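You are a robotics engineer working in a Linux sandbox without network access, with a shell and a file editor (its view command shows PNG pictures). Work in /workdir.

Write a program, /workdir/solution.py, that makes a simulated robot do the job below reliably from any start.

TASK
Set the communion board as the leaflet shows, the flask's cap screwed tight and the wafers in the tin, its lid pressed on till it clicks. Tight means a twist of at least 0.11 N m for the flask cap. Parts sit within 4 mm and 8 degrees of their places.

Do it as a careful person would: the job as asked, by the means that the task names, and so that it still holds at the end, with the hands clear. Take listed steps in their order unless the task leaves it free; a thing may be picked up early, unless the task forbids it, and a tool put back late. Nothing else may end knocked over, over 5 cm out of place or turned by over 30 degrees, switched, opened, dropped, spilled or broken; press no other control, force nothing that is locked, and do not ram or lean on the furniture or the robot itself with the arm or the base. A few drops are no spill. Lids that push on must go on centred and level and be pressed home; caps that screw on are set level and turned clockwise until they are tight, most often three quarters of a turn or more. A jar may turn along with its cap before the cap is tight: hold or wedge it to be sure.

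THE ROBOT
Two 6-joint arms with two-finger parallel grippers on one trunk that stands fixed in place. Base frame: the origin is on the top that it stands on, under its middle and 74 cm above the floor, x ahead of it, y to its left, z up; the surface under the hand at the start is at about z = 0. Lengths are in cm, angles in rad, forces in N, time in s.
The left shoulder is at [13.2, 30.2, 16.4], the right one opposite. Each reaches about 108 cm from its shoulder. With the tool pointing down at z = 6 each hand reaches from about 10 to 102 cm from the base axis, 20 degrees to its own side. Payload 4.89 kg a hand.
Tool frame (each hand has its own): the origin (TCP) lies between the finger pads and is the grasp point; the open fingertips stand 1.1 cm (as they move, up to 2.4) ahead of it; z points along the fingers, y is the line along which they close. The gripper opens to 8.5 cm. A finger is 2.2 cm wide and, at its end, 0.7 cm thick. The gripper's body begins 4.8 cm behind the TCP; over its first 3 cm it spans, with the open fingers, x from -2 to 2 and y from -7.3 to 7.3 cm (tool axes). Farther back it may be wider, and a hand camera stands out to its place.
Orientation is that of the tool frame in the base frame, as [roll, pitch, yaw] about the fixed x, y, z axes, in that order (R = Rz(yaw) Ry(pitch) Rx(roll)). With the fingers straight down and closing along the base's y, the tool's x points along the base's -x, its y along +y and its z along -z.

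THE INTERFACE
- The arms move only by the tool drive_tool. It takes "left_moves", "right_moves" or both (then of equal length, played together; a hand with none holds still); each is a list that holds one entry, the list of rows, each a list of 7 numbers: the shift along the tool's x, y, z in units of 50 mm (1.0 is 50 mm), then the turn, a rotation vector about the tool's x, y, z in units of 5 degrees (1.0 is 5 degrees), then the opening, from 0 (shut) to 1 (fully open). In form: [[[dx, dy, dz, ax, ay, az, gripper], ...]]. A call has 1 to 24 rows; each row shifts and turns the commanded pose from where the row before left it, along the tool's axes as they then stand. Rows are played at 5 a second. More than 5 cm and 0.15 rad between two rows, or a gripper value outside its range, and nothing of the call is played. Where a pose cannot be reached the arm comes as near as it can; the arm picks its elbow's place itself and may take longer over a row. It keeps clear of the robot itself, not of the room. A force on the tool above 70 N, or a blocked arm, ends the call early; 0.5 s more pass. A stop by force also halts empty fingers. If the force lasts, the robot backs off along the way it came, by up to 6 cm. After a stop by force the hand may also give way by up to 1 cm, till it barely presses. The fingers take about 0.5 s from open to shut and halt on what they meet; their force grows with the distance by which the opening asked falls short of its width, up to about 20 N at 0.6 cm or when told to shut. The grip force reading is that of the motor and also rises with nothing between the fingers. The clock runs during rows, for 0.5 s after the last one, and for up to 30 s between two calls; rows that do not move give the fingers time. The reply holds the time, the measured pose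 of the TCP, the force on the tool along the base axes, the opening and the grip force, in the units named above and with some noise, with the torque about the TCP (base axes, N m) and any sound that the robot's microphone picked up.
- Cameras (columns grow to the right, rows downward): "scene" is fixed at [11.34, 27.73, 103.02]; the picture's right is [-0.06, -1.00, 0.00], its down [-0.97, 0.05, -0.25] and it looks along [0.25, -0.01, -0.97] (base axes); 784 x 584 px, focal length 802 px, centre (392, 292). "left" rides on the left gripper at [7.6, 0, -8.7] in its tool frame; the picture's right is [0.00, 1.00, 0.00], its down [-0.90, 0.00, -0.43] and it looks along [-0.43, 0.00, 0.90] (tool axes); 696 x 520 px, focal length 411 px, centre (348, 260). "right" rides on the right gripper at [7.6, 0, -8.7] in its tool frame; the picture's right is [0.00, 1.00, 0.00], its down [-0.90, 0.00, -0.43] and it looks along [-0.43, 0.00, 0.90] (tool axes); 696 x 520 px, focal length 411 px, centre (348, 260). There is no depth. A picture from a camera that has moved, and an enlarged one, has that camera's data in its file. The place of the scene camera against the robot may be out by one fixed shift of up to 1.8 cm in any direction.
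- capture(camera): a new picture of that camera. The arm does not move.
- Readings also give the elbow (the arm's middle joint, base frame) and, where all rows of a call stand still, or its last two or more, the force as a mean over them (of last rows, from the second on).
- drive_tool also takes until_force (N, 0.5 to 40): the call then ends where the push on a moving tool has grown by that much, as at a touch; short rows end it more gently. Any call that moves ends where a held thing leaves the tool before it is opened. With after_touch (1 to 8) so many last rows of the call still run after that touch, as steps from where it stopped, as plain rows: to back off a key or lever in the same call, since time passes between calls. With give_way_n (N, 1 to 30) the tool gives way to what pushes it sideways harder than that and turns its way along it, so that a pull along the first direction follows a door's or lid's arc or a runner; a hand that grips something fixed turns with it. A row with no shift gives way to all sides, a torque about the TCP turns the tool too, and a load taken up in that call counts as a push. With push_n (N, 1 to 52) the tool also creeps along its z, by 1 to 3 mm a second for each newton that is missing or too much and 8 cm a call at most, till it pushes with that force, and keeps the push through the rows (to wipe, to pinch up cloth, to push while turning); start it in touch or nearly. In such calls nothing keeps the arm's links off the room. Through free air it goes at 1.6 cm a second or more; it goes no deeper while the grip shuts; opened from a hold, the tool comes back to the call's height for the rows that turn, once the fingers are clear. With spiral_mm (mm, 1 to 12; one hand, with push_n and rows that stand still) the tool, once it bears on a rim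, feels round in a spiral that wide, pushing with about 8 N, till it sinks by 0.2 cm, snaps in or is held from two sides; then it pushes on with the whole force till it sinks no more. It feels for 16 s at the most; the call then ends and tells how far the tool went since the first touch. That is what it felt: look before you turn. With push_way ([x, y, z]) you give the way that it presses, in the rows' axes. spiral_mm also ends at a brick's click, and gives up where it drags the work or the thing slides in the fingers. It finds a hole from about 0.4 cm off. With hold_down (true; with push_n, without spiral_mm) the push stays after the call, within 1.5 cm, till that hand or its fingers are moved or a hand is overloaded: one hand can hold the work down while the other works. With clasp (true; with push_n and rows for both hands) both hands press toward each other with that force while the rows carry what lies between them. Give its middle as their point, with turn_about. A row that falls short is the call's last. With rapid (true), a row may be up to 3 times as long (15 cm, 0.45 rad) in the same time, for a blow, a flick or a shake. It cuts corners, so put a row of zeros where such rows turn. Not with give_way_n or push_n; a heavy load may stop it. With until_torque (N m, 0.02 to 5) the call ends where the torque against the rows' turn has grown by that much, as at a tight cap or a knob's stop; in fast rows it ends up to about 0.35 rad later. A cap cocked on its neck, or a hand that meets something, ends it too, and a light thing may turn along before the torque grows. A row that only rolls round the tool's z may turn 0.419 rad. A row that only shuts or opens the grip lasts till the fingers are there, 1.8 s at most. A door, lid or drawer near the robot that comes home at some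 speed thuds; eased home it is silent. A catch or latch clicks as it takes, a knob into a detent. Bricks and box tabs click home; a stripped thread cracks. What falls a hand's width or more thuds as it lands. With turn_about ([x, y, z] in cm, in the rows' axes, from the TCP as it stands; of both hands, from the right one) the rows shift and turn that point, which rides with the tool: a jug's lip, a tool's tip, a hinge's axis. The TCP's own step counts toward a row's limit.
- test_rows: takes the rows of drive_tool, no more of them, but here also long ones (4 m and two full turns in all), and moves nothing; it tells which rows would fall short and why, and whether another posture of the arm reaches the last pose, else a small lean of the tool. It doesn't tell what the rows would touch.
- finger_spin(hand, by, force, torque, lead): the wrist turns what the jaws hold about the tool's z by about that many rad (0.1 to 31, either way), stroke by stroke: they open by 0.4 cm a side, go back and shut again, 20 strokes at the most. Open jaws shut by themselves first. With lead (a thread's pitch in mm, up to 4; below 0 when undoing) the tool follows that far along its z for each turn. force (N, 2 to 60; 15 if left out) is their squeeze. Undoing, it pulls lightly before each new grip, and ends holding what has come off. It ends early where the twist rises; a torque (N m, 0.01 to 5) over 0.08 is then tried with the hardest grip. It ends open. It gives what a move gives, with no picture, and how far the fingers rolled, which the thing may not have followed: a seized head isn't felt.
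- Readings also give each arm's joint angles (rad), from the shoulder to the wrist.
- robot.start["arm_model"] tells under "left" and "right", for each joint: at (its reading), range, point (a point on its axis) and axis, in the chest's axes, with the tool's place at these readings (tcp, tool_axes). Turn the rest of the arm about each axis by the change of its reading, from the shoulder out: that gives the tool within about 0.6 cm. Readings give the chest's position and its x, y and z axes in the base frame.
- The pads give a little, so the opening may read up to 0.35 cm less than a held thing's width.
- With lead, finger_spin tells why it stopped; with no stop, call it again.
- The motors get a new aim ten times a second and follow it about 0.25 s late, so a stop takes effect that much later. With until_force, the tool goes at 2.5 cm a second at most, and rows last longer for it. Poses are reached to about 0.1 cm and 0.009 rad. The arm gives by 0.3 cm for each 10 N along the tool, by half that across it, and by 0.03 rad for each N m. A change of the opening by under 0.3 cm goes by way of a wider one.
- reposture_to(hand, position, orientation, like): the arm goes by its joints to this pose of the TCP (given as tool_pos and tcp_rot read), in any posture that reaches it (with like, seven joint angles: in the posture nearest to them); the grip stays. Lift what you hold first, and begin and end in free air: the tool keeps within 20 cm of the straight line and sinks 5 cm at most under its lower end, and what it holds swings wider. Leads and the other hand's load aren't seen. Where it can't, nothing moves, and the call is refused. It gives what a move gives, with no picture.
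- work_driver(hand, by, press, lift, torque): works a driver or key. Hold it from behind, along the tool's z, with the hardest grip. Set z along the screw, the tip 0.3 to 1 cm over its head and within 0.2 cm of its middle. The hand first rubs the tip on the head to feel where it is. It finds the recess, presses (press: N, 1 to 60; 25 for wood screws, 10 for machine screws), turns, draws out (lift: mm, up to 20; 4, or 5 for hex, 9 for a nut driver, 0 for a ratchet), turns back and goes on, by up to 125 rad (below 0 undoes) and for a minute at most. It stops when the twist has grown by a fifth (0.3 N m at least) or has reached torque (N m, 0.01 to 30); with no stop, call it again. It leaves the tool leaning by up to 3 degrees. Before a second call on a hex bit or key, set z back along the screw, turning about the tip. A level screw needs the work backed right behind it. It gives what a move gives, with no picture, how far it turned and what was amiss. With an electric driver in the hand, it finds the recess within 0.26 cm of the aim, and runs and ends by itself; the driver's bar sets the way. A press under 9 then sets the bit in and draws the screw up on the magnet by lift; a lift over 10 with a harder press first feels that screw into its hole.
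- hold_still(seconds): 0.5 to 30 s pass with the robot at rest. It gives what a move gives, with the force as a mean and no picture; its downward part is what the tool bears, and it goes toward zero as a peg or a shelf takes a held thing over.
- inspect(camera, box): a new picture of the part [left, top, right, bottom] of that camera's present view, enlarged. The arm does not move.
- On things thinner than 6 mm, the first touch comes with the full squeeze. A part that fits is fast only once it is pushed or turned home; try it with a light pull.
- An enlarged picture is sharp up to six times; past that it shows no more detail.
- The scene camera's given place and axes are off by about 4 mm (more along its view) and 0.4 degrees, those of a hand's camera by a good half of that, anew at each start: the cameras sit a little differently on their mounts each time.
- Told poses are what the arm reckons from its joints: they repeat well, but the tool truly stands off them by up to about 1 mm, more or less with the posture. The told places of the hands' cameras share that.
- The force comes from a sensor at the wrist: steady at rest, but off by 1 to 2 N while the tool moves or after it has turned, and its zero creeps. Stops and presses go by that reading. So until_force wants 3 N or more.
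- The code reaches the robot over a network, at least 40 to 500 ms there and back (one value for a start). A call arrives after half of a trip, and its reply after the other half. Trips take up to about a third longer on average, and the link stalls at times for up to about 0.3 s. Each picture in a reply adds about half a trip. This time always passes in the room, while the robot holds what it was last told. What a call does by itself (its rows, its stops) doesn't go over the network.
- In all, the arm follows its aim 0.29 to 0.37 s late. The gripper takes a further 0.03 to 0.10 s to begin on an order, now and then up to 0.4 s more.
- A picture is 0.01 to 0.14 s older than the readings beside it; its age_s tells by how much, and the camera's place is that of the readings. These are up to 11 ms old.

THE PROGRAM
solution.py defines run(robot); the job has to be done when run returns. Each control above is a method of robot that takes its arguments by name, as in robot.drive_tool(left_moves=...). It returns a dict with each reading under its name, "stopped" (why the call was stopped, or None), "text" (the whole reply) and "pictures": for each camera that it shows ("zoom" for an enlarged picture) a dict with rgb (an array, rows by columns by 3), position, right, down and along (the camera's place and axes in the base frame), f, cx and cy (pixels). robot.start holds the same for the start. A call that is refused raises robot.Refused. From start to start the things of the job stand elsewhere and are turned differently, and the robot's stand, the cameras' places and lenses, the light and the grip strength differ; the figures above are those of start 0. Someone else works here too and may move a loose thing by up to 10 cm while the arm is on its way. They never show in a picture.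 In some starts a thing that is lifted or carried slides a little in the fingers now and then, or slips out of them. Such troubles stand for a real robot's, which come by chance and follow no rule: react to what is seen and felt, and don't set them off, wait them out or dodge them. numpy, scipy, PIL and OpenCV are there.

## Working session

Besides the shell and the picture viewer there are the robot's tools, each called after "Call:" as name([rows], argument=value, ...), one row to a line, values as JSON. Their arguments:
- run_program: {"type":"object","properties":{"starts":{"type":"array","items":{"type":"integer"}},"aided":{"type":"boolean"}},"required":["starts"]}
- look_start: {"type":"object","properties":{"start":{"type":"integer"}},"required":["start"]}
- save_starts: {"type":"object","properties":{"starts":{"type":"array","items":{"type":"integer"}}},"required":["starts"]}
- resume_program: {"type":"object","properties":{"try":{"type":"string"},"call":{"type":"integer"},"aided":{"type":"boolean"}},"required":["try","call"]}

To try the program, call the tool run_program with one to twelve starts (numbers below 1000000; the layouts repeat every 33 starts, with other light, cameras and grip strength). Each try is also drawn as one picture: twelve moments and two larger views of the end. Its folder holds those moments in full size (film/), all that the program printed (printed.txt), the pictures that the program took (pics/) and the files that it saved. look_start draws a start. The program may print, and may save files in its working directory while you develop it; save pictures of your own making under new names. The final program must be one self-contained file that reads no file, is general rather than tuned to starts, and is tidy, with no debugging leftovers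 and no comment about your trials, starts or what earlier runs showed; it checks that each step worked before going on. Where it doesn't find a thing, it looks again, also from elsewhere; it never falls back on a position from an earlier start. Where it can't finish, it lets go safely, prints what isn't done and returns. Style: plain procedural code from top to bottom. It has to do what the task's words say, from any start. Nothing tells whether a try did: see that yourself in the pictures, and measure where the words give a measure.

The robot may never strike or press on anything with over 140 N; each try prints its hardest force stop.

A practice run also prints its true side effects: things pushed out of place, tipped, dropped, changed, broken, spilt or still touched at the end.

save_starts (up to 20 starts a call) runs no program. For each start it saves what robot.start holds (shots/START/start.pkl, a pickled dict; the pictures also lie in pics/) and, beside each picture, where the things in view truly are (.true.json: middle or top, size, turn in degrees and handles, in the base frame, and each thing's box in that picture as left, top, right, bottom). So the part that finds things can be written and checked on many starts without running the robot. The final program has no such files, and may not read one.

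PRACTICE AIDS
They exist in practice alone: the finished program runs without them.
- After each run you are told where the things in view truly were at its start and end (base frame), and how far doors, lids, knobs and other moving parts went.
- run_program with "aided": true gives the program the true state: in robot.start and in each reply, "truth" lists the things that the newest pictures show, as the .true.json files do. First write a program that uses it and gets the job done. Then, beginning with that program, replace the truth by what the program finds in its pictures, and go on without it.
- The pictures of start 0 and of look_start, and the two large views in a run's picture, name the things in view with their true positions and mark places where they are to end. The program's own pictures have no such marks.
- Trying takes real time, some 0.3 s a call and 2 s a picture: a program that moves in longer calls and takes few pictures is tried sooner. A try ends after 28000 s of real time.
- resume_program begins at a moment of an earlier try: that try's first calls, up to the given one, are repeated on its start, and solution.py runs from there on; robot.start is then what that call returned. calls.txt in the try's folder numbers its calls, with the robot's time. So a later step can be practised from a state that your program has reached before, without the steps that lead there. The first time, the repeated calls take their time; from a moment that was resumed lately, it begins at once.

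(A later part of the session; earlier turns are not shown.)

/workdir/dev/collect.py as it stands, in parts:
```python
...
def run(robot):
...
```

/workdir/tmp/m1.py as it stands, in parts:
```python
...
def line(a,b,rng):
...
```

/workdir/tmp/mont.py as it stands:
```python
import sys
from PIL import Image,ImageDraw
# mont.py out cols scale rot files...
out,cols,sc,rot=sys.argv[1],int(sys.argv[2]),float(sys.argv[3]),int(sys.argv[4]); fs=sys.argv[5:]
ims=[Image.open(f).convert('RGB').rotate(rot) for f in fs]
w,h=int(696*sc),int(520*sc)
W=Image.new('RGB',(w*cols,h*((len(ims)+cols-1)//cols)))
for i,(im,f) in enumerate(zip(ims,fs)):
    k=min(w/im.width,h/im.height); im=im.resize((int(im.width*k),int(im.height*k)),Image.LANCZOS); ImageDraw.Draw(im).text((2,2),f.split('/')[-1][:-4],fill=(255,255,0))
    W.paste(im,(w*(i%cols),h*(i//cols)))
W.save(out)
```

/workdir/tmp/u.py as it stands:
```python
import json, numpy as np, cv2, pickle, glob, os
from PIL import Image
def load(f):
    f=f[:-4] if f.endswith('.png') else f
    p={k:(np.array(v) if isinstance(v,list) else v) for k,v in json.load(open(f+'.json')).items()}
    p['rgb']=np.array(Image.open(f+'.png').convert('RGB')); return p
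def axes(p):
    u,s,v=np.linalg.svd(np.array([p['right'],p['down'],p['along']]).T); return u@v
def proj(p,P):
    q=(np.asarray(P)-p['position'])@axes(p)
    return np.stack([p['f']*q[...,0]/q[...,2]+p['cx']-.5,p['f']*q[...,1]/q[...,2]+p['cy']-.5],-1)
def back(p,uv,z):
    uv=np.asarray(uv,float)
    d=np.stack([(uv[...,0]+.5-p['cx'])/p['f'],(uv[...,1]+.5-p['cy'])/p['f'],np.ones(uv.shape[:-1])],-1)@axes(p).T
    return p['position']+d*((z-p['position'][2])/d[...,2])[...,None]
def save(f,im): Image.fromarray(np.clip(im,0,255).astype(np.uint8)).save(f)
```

View /workdir/tmp/a.png

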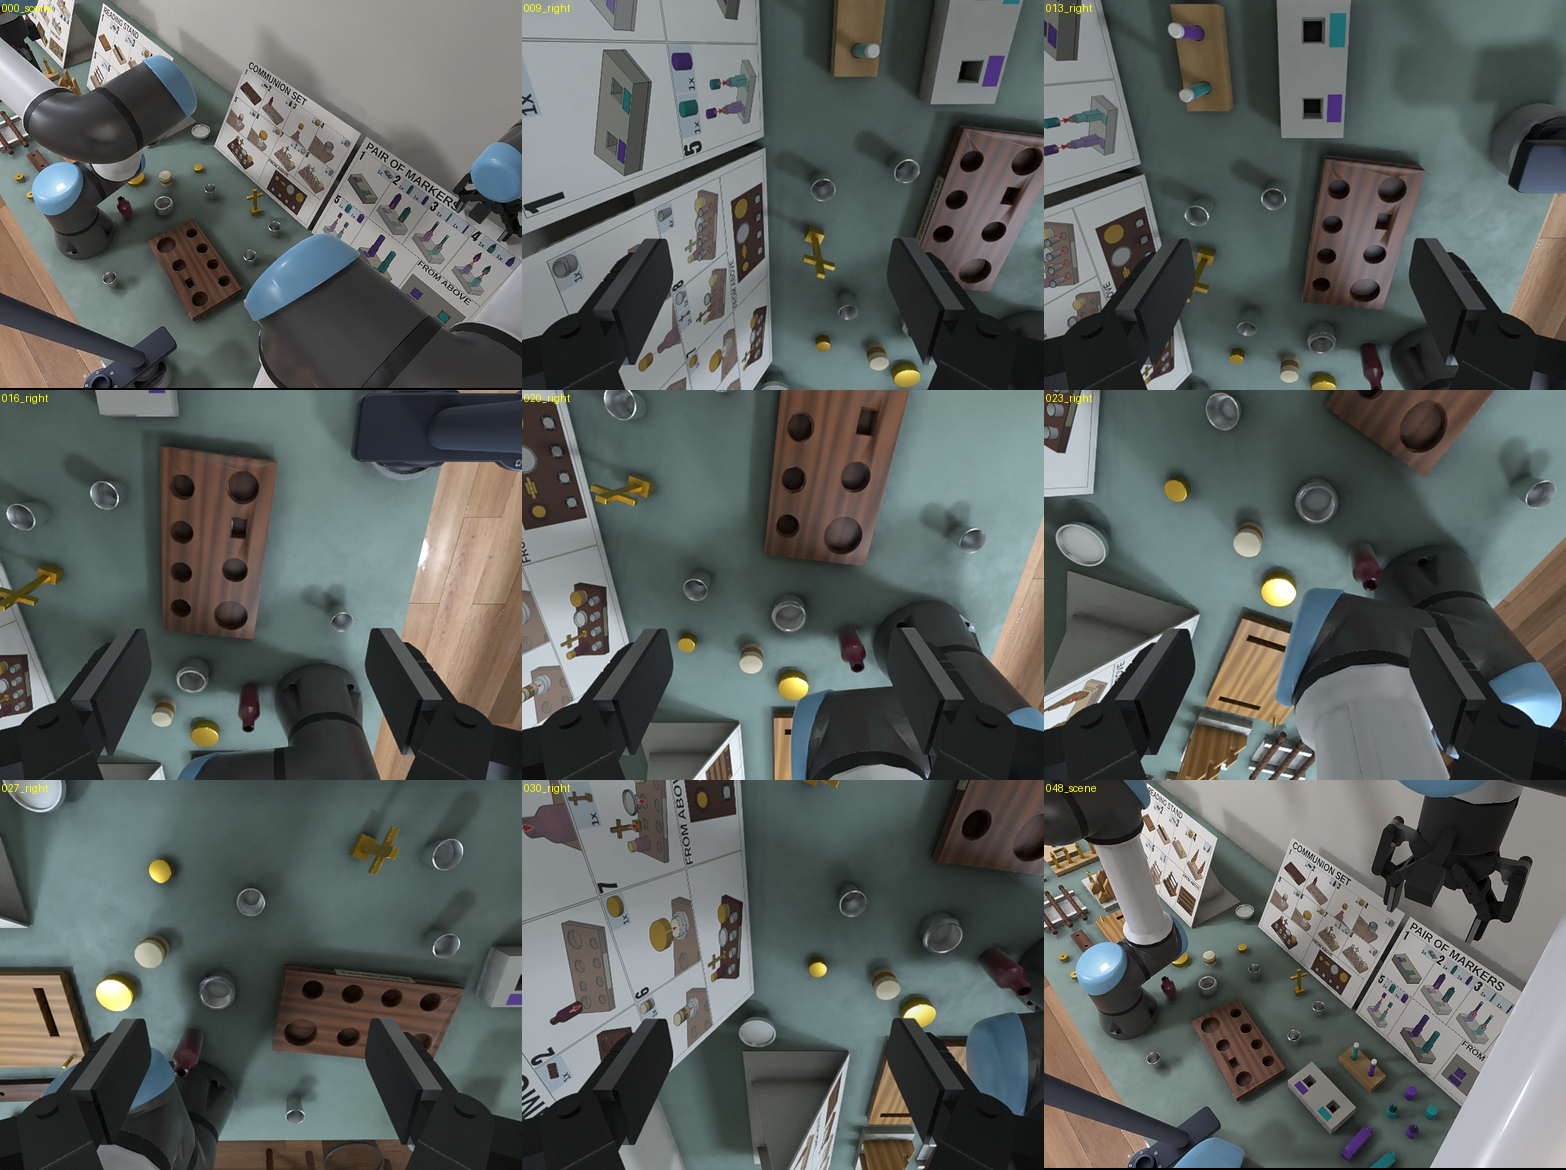

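View /workdir/tmp/b.png

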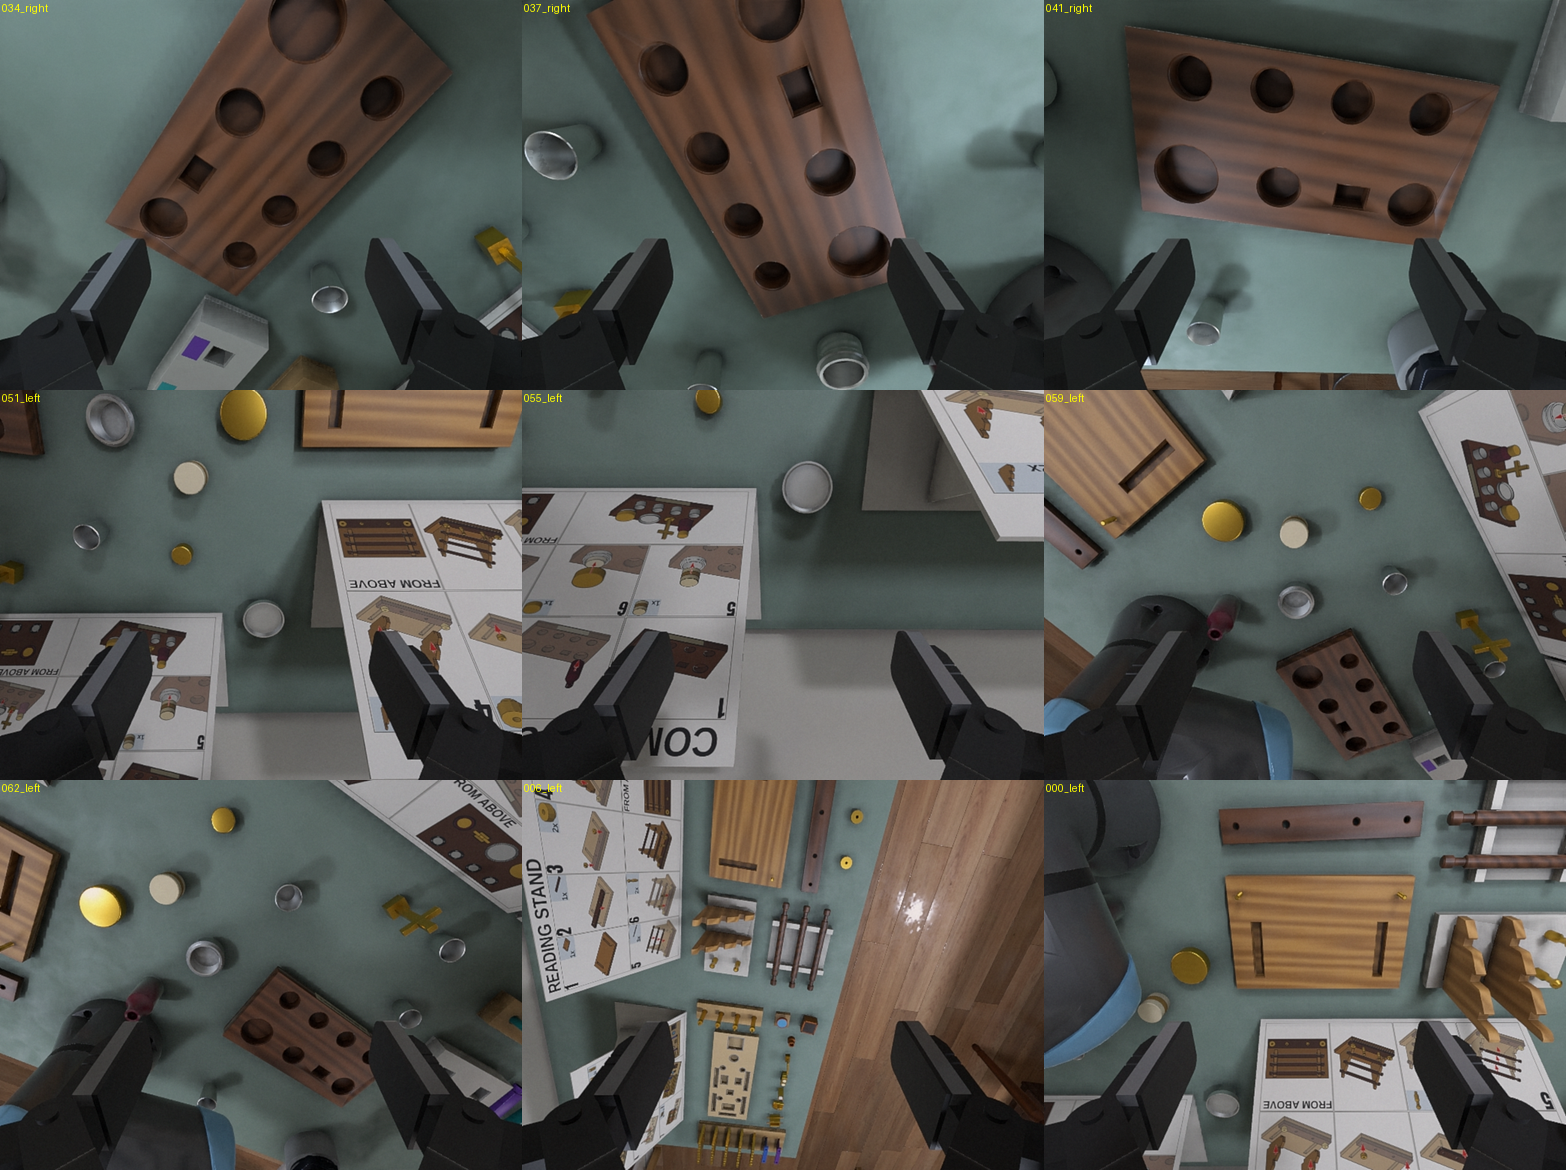

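```bash
cd /workdir && python3 - <<'E'
import glob,subprocess
fs=[]
for s in (2,4,8,12,14):
    f=sorted(glob.glob(f'runs/013_start{s}/pics/*right.png'))
    fs+=[f[2],f[4],f[5]]
subprocess.run(['python3','tmp/mont.py','tmp/a.png','3','0.7','0']+fs)
E
cat tmp/lay.py; cat runs/013_start3/pics/009_right.json
```

```text
import json,pickle,glob
import numpy as np, cv2
col={'communion cup':(160,160,160),'juice flask':(0,0,200),'wafer pack':(120,200,230),'footed plate':(255,200,200),'brass cross':(0,160,0),'flask cap':(0,140,255),'tin lid':(0,220,255),'bread tin':(255,0,0)}
W=np.full((6*330,6*400,3),255,np.uint8)
allt={}
for s in range(33):
    th={}
    for c in ('scene','left','right'):
        for t in json.load(open(f'shots/{s}/pics/000_{c}.true.json'))['things']:
            th[(t['name'],tuple(t['centre']))]=t
    allt[s]=list(th.values())
    im=np.full((330,400,3),255,np.uint8)
    P=lambda x,y:(int(300-y*4),int(290-x*4))
    cv2.circle(im,P(6,42),30,(80,80,80),2)
    n=0
    for t in th.values():
        x,y,_=t['centre']
        if t['name'] in col and t['name']!='brass cross':
            cv2.circle(im,P(x,y),int(t['size'][0]*2),col[t['name']],-1); n+=1
        else:
            n+=t['name']=='brass cross'
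            a=np.radians(t['yaw']);u=np.array([np.cos(a),np.sin(a)])*t['size'][0]/2;v=np.array([-np.sin(a),np.cos(a)])*t['size'][1]/2
            cv2.polylines(im,[np.array([P(*(np.array([x,y])+i*u+j*v)) for i,j in((1,1),(1,-1),(-1,-1),(-1,1))])],True,col.get(t['name'],(0,0,0)),2 if t['name'] in col else 1)
            if 'board' in t['name']: cv2.putText(im,str(t['yaw']),P(x,y+5),0,.5,(0,0,0)); b=t
    print(s,n,b['centre'],b['yaw'],b['size'],set((t['name'],tuple(t['size']),t['tilt']) for t in th.values() if t['name'] in col)-set((t['name'],tuple(t['size']),t['tilt']) for t in allt[0]) , [(t['name'],t['centre']) for t in th.values() if 'leaflet' in t['name']])
    cv2.putText(im,f'{s} n={n}',(5,320),0,.6,(0,0,0)); cv2.rectangle(im,(0,0),(399,329),(0,0,0))
    W[330*(s//6):330*(s//6+1),400*(s%6):400*(s%6+1)]=im
cv2.imwrite('tmp/lay.png',W)
pickle.dump(allt,open('tmp/allt.pkl','wb'))
{"position": [49.91, -7.52, 40.8], "right": [-1.0, 0.0052, 0.001], "down": [0.0052, 0.9051, 0.425], "along": [0.0013, 0.425, -0.9051], "f": 411.4, "cx": 348.0, "cy": 260.0, "age_s": 0.032}
```

View /workdir/tmp/a.png

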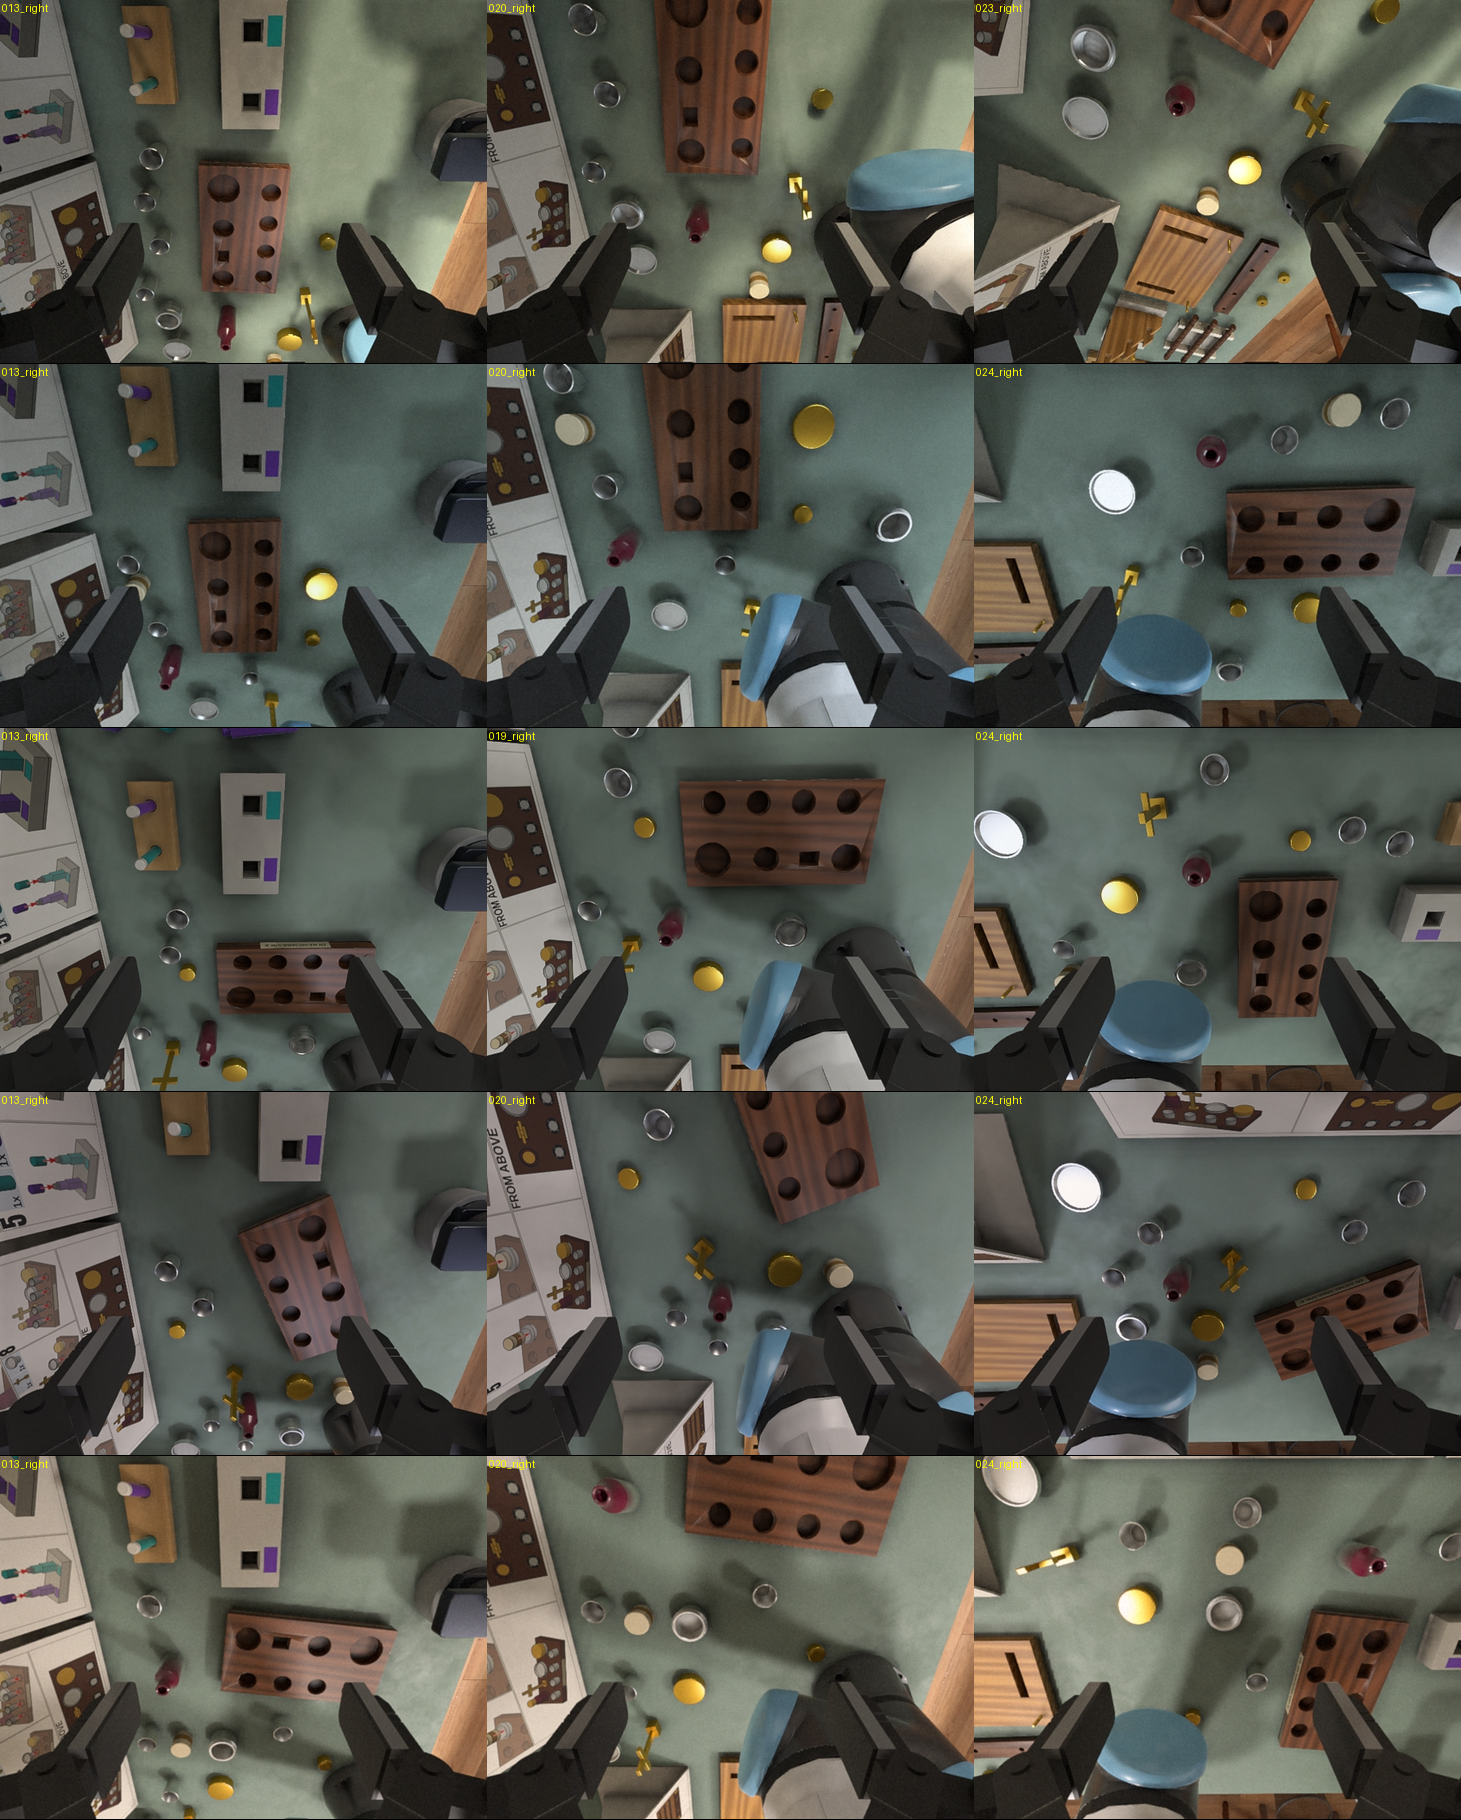

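View /workdir/tmp/lay.png

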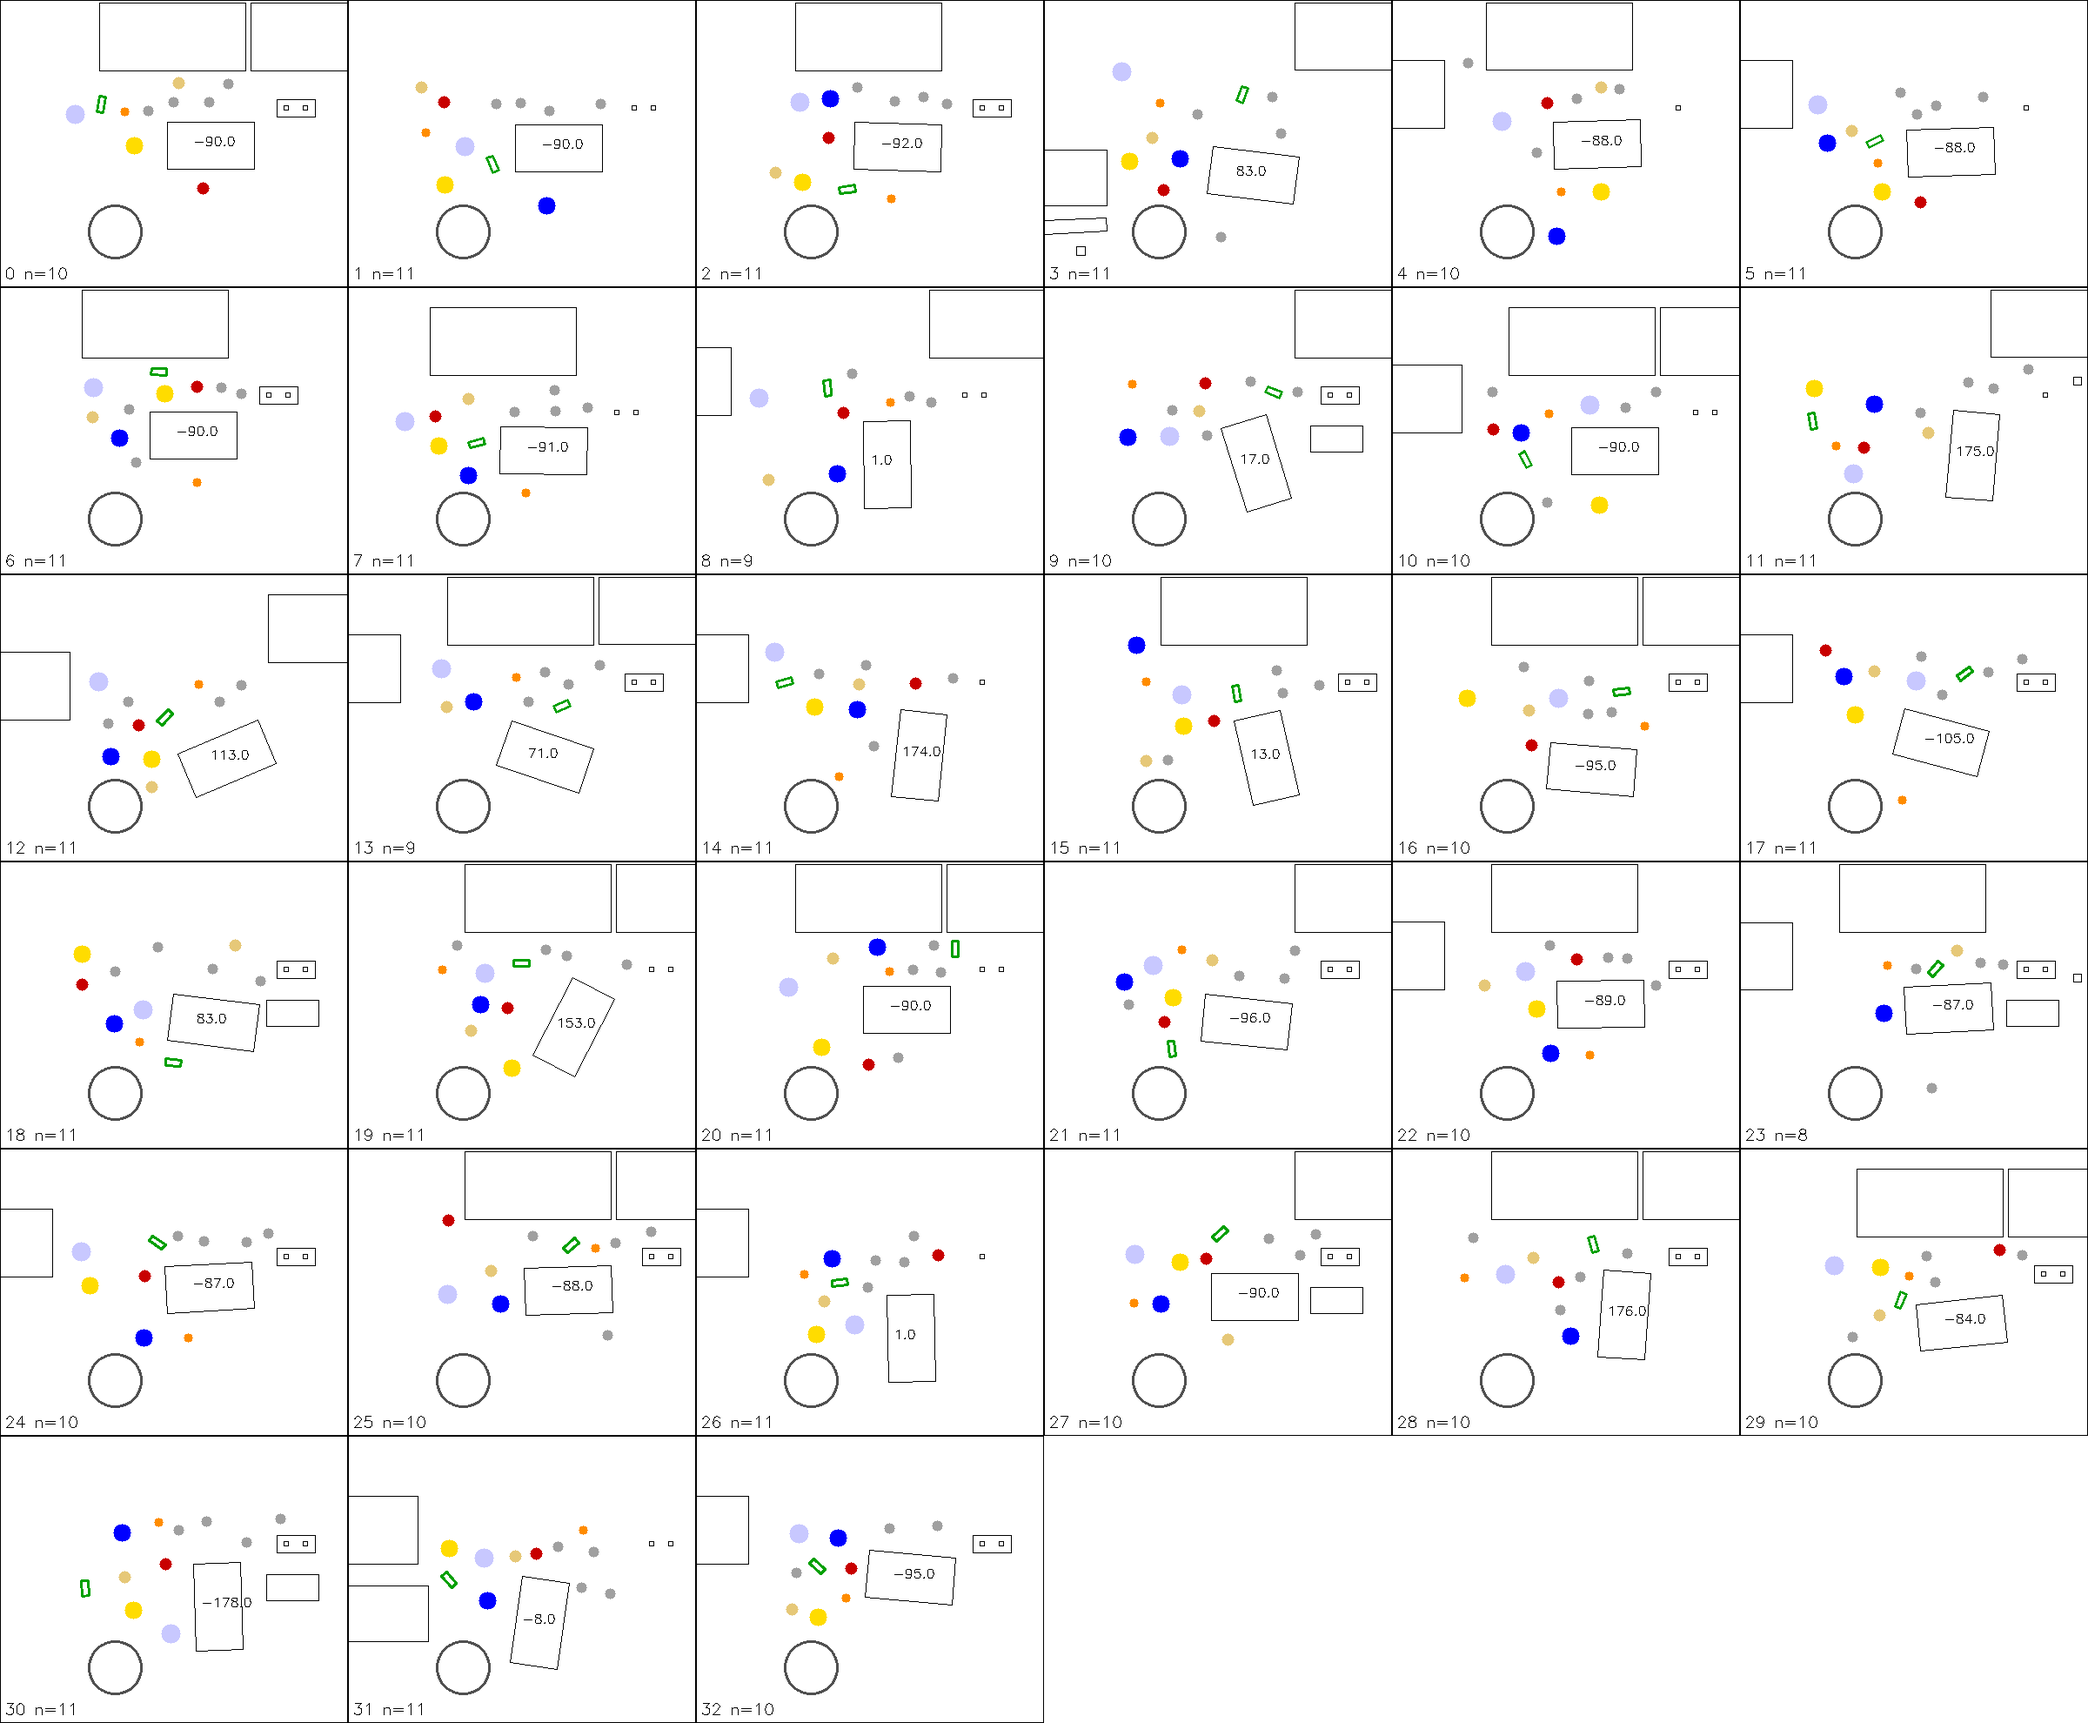

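```bash
cd /workdir && ls runs/011_start0/pics/*.png | xargs -n1 basename | tr '\n' ' '; echo; ls runs/005_start0/pics/*.png | xargs -n1 basename | tr '\n' ' '; echo; sed -n '/^def run/,$p' runs/011_start0/solution.py; python3 -c "
import pickle
for t in pickle.load(open('tmp/allt.pkl','rb'))[3]: print({k:v for k,v in t.items() if k in('name','centre','size','yaw')})"
```

```text
213_right.png 216_right.png 217_zoom.png 219_right.png 220_zoom.png 222_right.png 223_zoom.png 227_right.png 230_right.png 231_zoom.png 233_right.png 236_right.png 237_zoom.png 238_right.png 243_right.png 246_right.png 247_zoom.png 249_right.png 250_zoom.png 252_right.png 253_zoom.png 256_right.png 260_right.png 261_zoom.png 263_right.png 266_right.png 267_zoom.png 268_right.png 273_right.png 276_right.png 277_zoom.png 279_right.png 280_zoom.png 282_right.png 283_zoom.png 286_right.png 290_right.png 291_zoom.png 293_right.png 295_right.png 297_right.png 300_right.png 301_zoom.png 302_right.png 307_right.png 309_right.png 311_right.png 313_right.png 315_right.png 316_zoom.png 317_right.png 321_right.png 325_right.png 326_zoom.png 328_right.png 329_zoom.png 331_right.png 332_zoom.png 335_right.png 338_right.png 339_zoom.png 341_right.png 345_right.png 346_zoom.png 347_right.png 
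000_left.png 000_right.png 000_scene.png 032_right.png 036_right.png 037_zoom.png 039_right.png 040_zoom.png 043_right.png 044_zoom.png 047_right.png 048_zoom.png 052_right.png 056_right.png 057_zoom.png 060_right.png 064_right.png 065_zoom.png 067_right.png 068_zoom.png 071_right.png 072_zoom.png 075_right.png 079_right.png 080_zoom.png 084_right.png 085_zoom.png 087_right.png 090_right.png 092_right.png 094_right.png 097_right.png 099_right.png 
def run(robot):
    init(robot)
    h='right'
    p=np.array([33.62,23.57,15])
    move(h,p,tag=None)
    move(h,p,down(1),tag=None)
    pick(h,[10,24.3],1.57,5.1,1.7,up=15)
    put(robot,h,B(8.8,3),.5,5.1,1.7,2.4,'bread tin')
    pick(h,[48.6,23.7],0,3.5,2.6,up=15)
    put(robot,h,B(8.8,3),.5,3.5,2.6,4,'wafer pack',depth=4.5)
    pick(h,[30.7,36.4],1.57,5.3,.4,up=15)
    put(robot,h,B(8.8,3),.5,5.3,.4,4.6,'tin lid',rel=False)
    for f in (6,10):
        call('drive_tool',h,right_moves=[[[0,0,0,0,0,0,0]]*6],push_n=f); tr(robot,'tin lid')
    grip(h,.8); move(h,d=[0,0,3],step=2,still=2,tag=None); cap(h,[198,100,498,400]); tr(robot,'tin lid')
    grip(h,.3)
    move(h,d=[0,0,-3],step=.15,until_force=4,tag='touch')
    for f in (15,22,30,40):
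        call('drive_tool',h,right_moves=[[[0,0,0,0,0,0,.3]]*6],push_n=f); tr(robot,'tin lid')
    move(h,d=[0,0,5],step=2,still=2,tag=None); cap(h,[198,100,498,400]); tr(robot,'tin lid')
    move(h,d=[0,0,5],tag=None)
    pick(h,[43.1,15],0,3.1,2.3,up=15)
    put(robot,h,B(8.4,-4.2),0,3.1,2.3,2.4,'communion cup')
{'name': 'communion board', 'centre': [22.1, 14.9, 1.2], 'size': [25.0, 13.5, 2.4], 'yaw': 83.0}
{'name': 'communion cup', 'centre': [34.1, 6.8, 1.9], 'size': [3.2, 3.1, 3.8], 'yaw': -155.0}
{'name': 'communion cup', 'centre': [4.4, 24.2, 1.9], 'size': [3.2, 3.1, 3.8], 'yaw': 70.0}
{'name': 'communion cup', 'centre': [39.6, 30.9, 1.9], 'size': [3.2, 3.1, 3.8], 'yaw': 65.0}
{'name': 'communion cup', 'centre': [44.7, 9.4, 1.9], 'size': [3.2, 3.1, 3.8], 'yaw': -49.0}
{'name': 'juice flask', 'centre': [17.8, 40.6, 3.9], 'size': [3.6, 3.6, 7.8], 'yaw': 0.0}
{'name': 'bread tin', 'centre': [26.9, 35.9, 1.5], 'size': [5.1, 5.1, 3.0], 'yaw': -121.0}
{'name': 'wafer pack', 'centre': [32.8, 44.0, 1.7], 'size': [3.5, 3.5, 3.3], 'yaw': 7.0}
{'name': 'footed plate', 'centre': [51.8, 52.7, 1.7], 'size': [5.8, 5.8, 3.3], 'yaw': 94.0}
{'name': 'brass cross', 'centre': [45.3, 18.0, 5.3], 'size': [4.4, 1.8, 10.5], 'yaw': 159.0}
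{'name': 'flask cap', 'centre': [42.8, 41.7, 0.8], 'size': [2.7, 2.7, 1.6], 'yaw': -135.0}
{'name': 'tin lid', 'centre': [26.2, 50.4, 0.9], 'size': [5.3, 5.3, 1.8], 'yaw': 0.0}
{'name': 'marker leaflet', 'centre': [62.1, -18.0, 13.3], 'size': [42.0, 19.3, 26.5], 'yaw': -90.0}
{'name': 'oak plinth', 'centre': [21.5, 69.0, 2.2], 'size': [24.0, 16.0, 4.4], 'yaw': -90.0}
{'name': 'ledge bar', 'centre': [7.5, 69.0, 0.7], 'size': [24.0, 3.8, 1.4], 'yaw': -88.0}
{'name': 'thumb nut', 'centre': [0.3, 64.5, 0.8], 'size': [2.5, 2.5, 1.5], 'yaw': 90.0}
```

```bash
cd /workdir && python3 tmp/mont.py tmp/a.png 3 0.75 0 runs/005_start0/pics/0{32_right,47_right,75_right}.png runs/011_start0/pics/{230_right,260_right,290_right,321_right,338_right,347_right}.png
```

```text
(no output)
```

View /workdir/tmp/a.png

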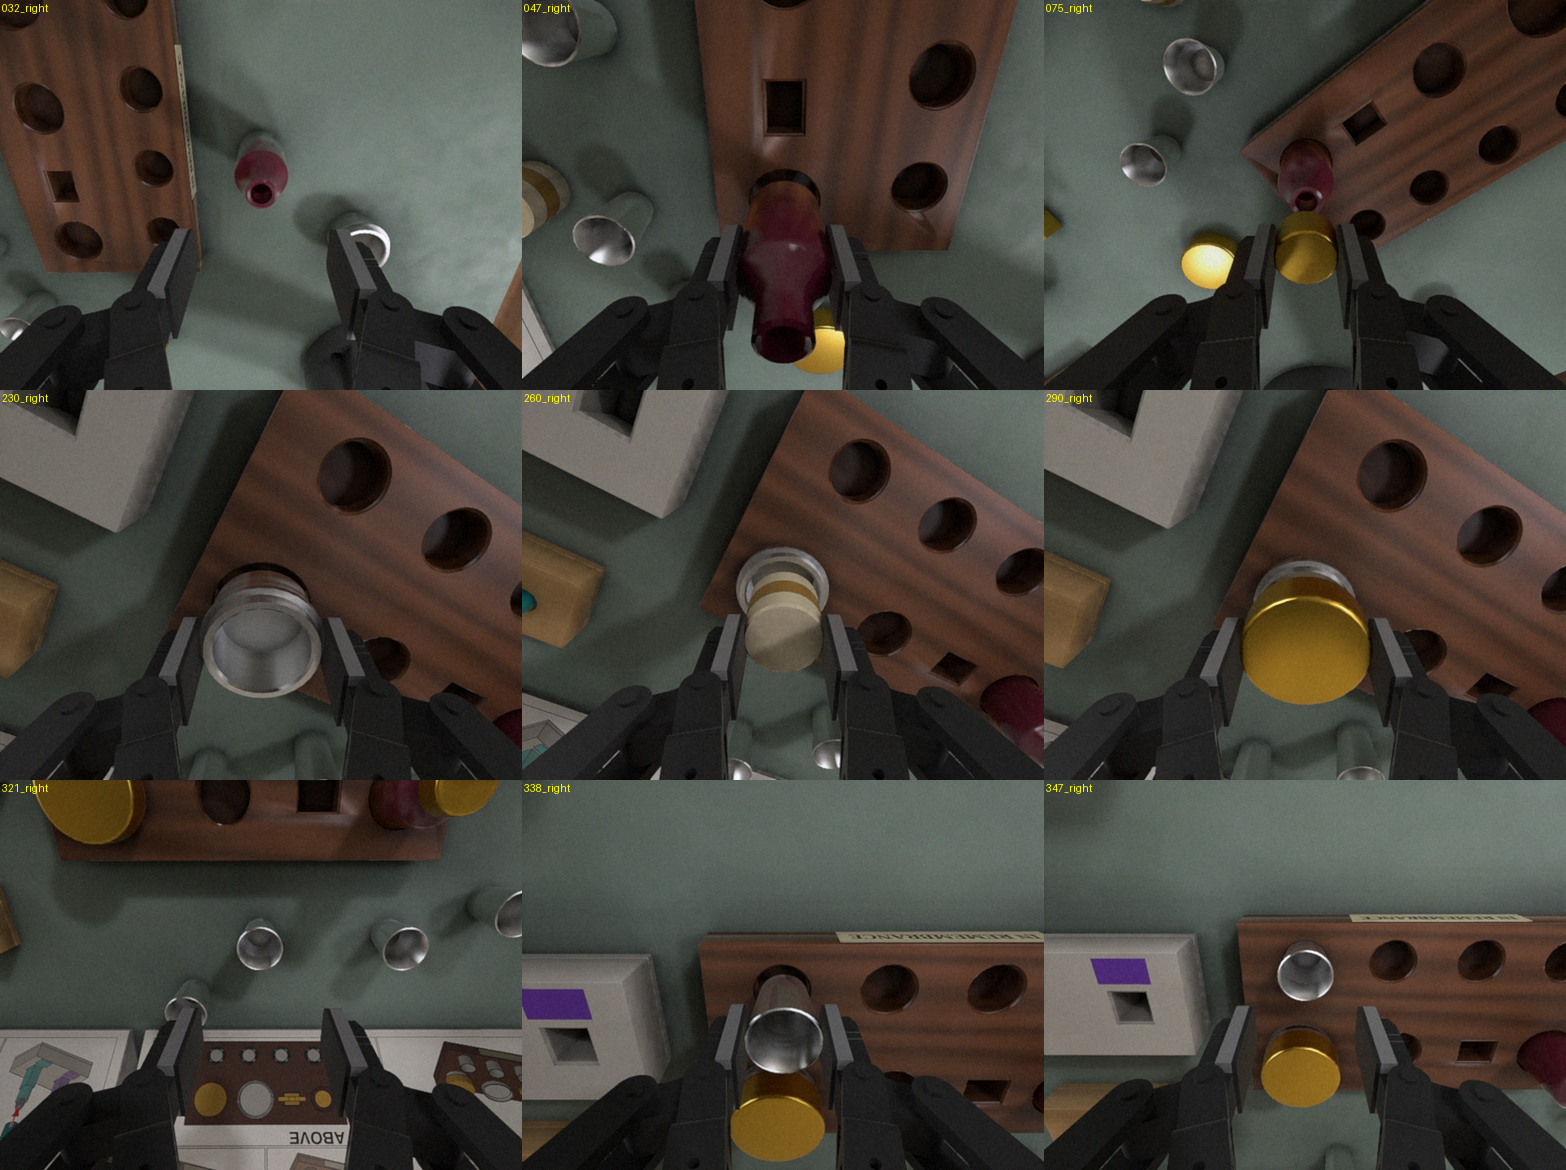

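```bash
cd /workdir && cat > tmp/col.py <<'E'
import sys; sys.path.insert(0,'tmp')
from u import *
allt=pickle.load(open('tmp/allt.pkl','rb'))
sets=[]
for s in (2,3,4,8,12,14):
    D,T=pickle.load(open(f'runs/013_start{s}/data.pkl','rb'))
    sets.append((s,sorted(glob.glob(f'runs/013_start{s}/pics/*.png')),T))
for s in range(33): sets.append((s,sorted(glob.glob(f'shots/{s}/pics/*.png')),allt[s]))
K={'communion cup':(3.8,1.2,(200,200,200)),'juice flask':(5.5,1.0,(255,0,0)),'wafer pack':(3.3,1.3,(255,220,180)),'footed plate':(3.3,2.4,(160,160,255)),'brass cross':(1.5,.5,(0,255,255)),'flask cap':(1.6,1.0,(255,140,0)),'tin lid':(1.8,2.2,(255,255,0)),'bread tin':(3,2,(0,90,255)),'communion board':(2.4,1.0,(170,90,40))}
W=np.zeros((900,1800,3),np.uint8)
rng=np.random.default_rng(0)
for s,fs,T in sets:
    out=[]
    for f in fs:
        p=load(f); L=np.log(cv2.GaussianBlur(p['rgb'].astype(np.float32),(0,0),1.0)+8)
        ch=np.stack([L[...,0]-L[...,1],L[...,2]-L[...,1]],-1)
        g=-(ch[...,0]*.6+ch[...,1]*.4)
        ok=(L[...,1]>np.log(55))&(abs(ch[...,0]-ch[...,1]+.1)<.4)&(g>.06)
        if ok.mean()<.03: continue
        t0=np.median(ch[ok],0); out.append((f.split('/')[-1][4],*np.round(t0,2).tolist(),int(np.exp(np.median(L[...,1][ok]))-8)))
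        P=lambda c,o=0:(int(300+c[0]*350),int(250-c[1]*350)) if not o else (int(1250+c[0]*1200),int(300-c[1]*1200))
        def dot(c,col):
            cv2.circle(W,P(c),1,col,-1)
            if P(c,1)[0]>900: cv2.circle(W,P(c,1),1,col,-1)
        for c in ch[ok][rng.integers(0,ok.sum(),10)]: dot(c-t0,(0,160,0))
        for t in T:
            if t['name'] in K:
                z,r,col=K[t['name']]
                for i in range(3):
                    a=rng.uniform(0,6.28); q=np.array([*t['centre'][:2],z])+r*np.sqrt(rng.uniform())*np.array([np.cos(a),np.sin(a),0])
                    u,v=proj(p,q).round().astype(int)
                    if 0<=u<ch.shape[1] and 0<=v<ch.shape[0] and (v<310 or 'scene' in f or 220<u<470): dot(ch[v,u]-t0,col)
    if len(fs)>3 and s in(2,3) or len(fs)==3 and s<12: print(s,' '.join('%s %.2f %.2f %d|'%o for o in out))
for a in np.arange(-1.5,1.6,.5):
    cv2.line(W,P((a,-2)),P((a,1)),(60,60,60)); cv2.line(W,P((-1,a)),P((1.7,a)),(60,60,60))
for a in np.arange(-.5,.5,.1):
    if a>-.3: cv2.line(W,P((a,-2),1),P((a,1),1),(60,60,60))
    cv2.line(W,P((-.29,a),1),P((1.7,a),1),(60,60,60))
save('tmp/a.png',W)
E
python3 tmp/col.py
```

```text
2 l -0.03 -0.17 93| r -0.07 -0.14 61| s -0.05 -0.15 107| l -0.05 -0.14 86| r -0.06 -0.15 80| r -0.06 -0.16 97| r -0.06 -0.17 97| r -0.06 -0.16 97| r -0.06 -0.15 97| r -0.06 -0.15 85| r -0.06 -0.14 87| r -0.06 -0.17 95| r -0.06 -0.16 80| r -0.06 -0.17 85| s -0.04 -0.15 96|
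3 l -0.13 -0.02 105| r -0.17 -0.03 80| s -0.12 -0.04 102| l -0.13 -0.01 109| r -0.16 -0.03 84| r -0.16 -0.03 86| r -0.17 -0.03 101| r -0.17 -0.02 108| r -0.17 -0.02 105| r -0.16 -0.03 95| r -0.17 -0.02 84| r -0.17 -0.03 95| r -0.16 -0.03 97| r -0.15 -0.03 94| s -0.12 -0.05 93| l -0.13 -0.03 88| l -0.12 -0.03 85| l -0.12 -0.02 98| l -0.12 -0.03 94| l -0.11 -0.04 67| l -0.11 -0.04 74| l -0.11 -0.03 86|
0 l -0.10 -0.10 77| r -0.09 -0.08 81| s -0.17 0.07 127|
1 l -0.13 -0.06 106| r -0.24 0.01 73| s -0.12 -0.06 96|
2 l -0.03 -0.17 93| r -0.07 -0.14 61| s -0.05 -0.15 107|
3 l -0.13 -0.02 105| r -0.17 -0.03 80| s -0.12 -0.04 102|
4 l -0.10 -0.09 92| r -0.15 -0.06 76| s -0.14 -0.06 95|
5 l -0.10 -0.07 78| r -0.05 -0.10 78| s -0.08 -0.09 93|
6 l -0.05 -0.15 79| r -0.06 -0.11 60| s -0.13 -0.07 85|
7 l -0.03 -0.12 100| r -0.02 -0.14 65| s -0.06 -0.08 96|
8 l -0.08 -0.08 86| r -0.11 -0.08 78| s -0.11 -0.08 96|
9 l -0.17 -0.04 101| r -0.16 -0.06 86| s -0.14 -0.06 111|
10 l -0.09 -0.07 75| r -0.07 -0.08 80| s -0.16 -0.01 103|
11 l -0.10 -0.09 100| r -0.06 -0.14 55| s -0.09 -0.12 104|
```

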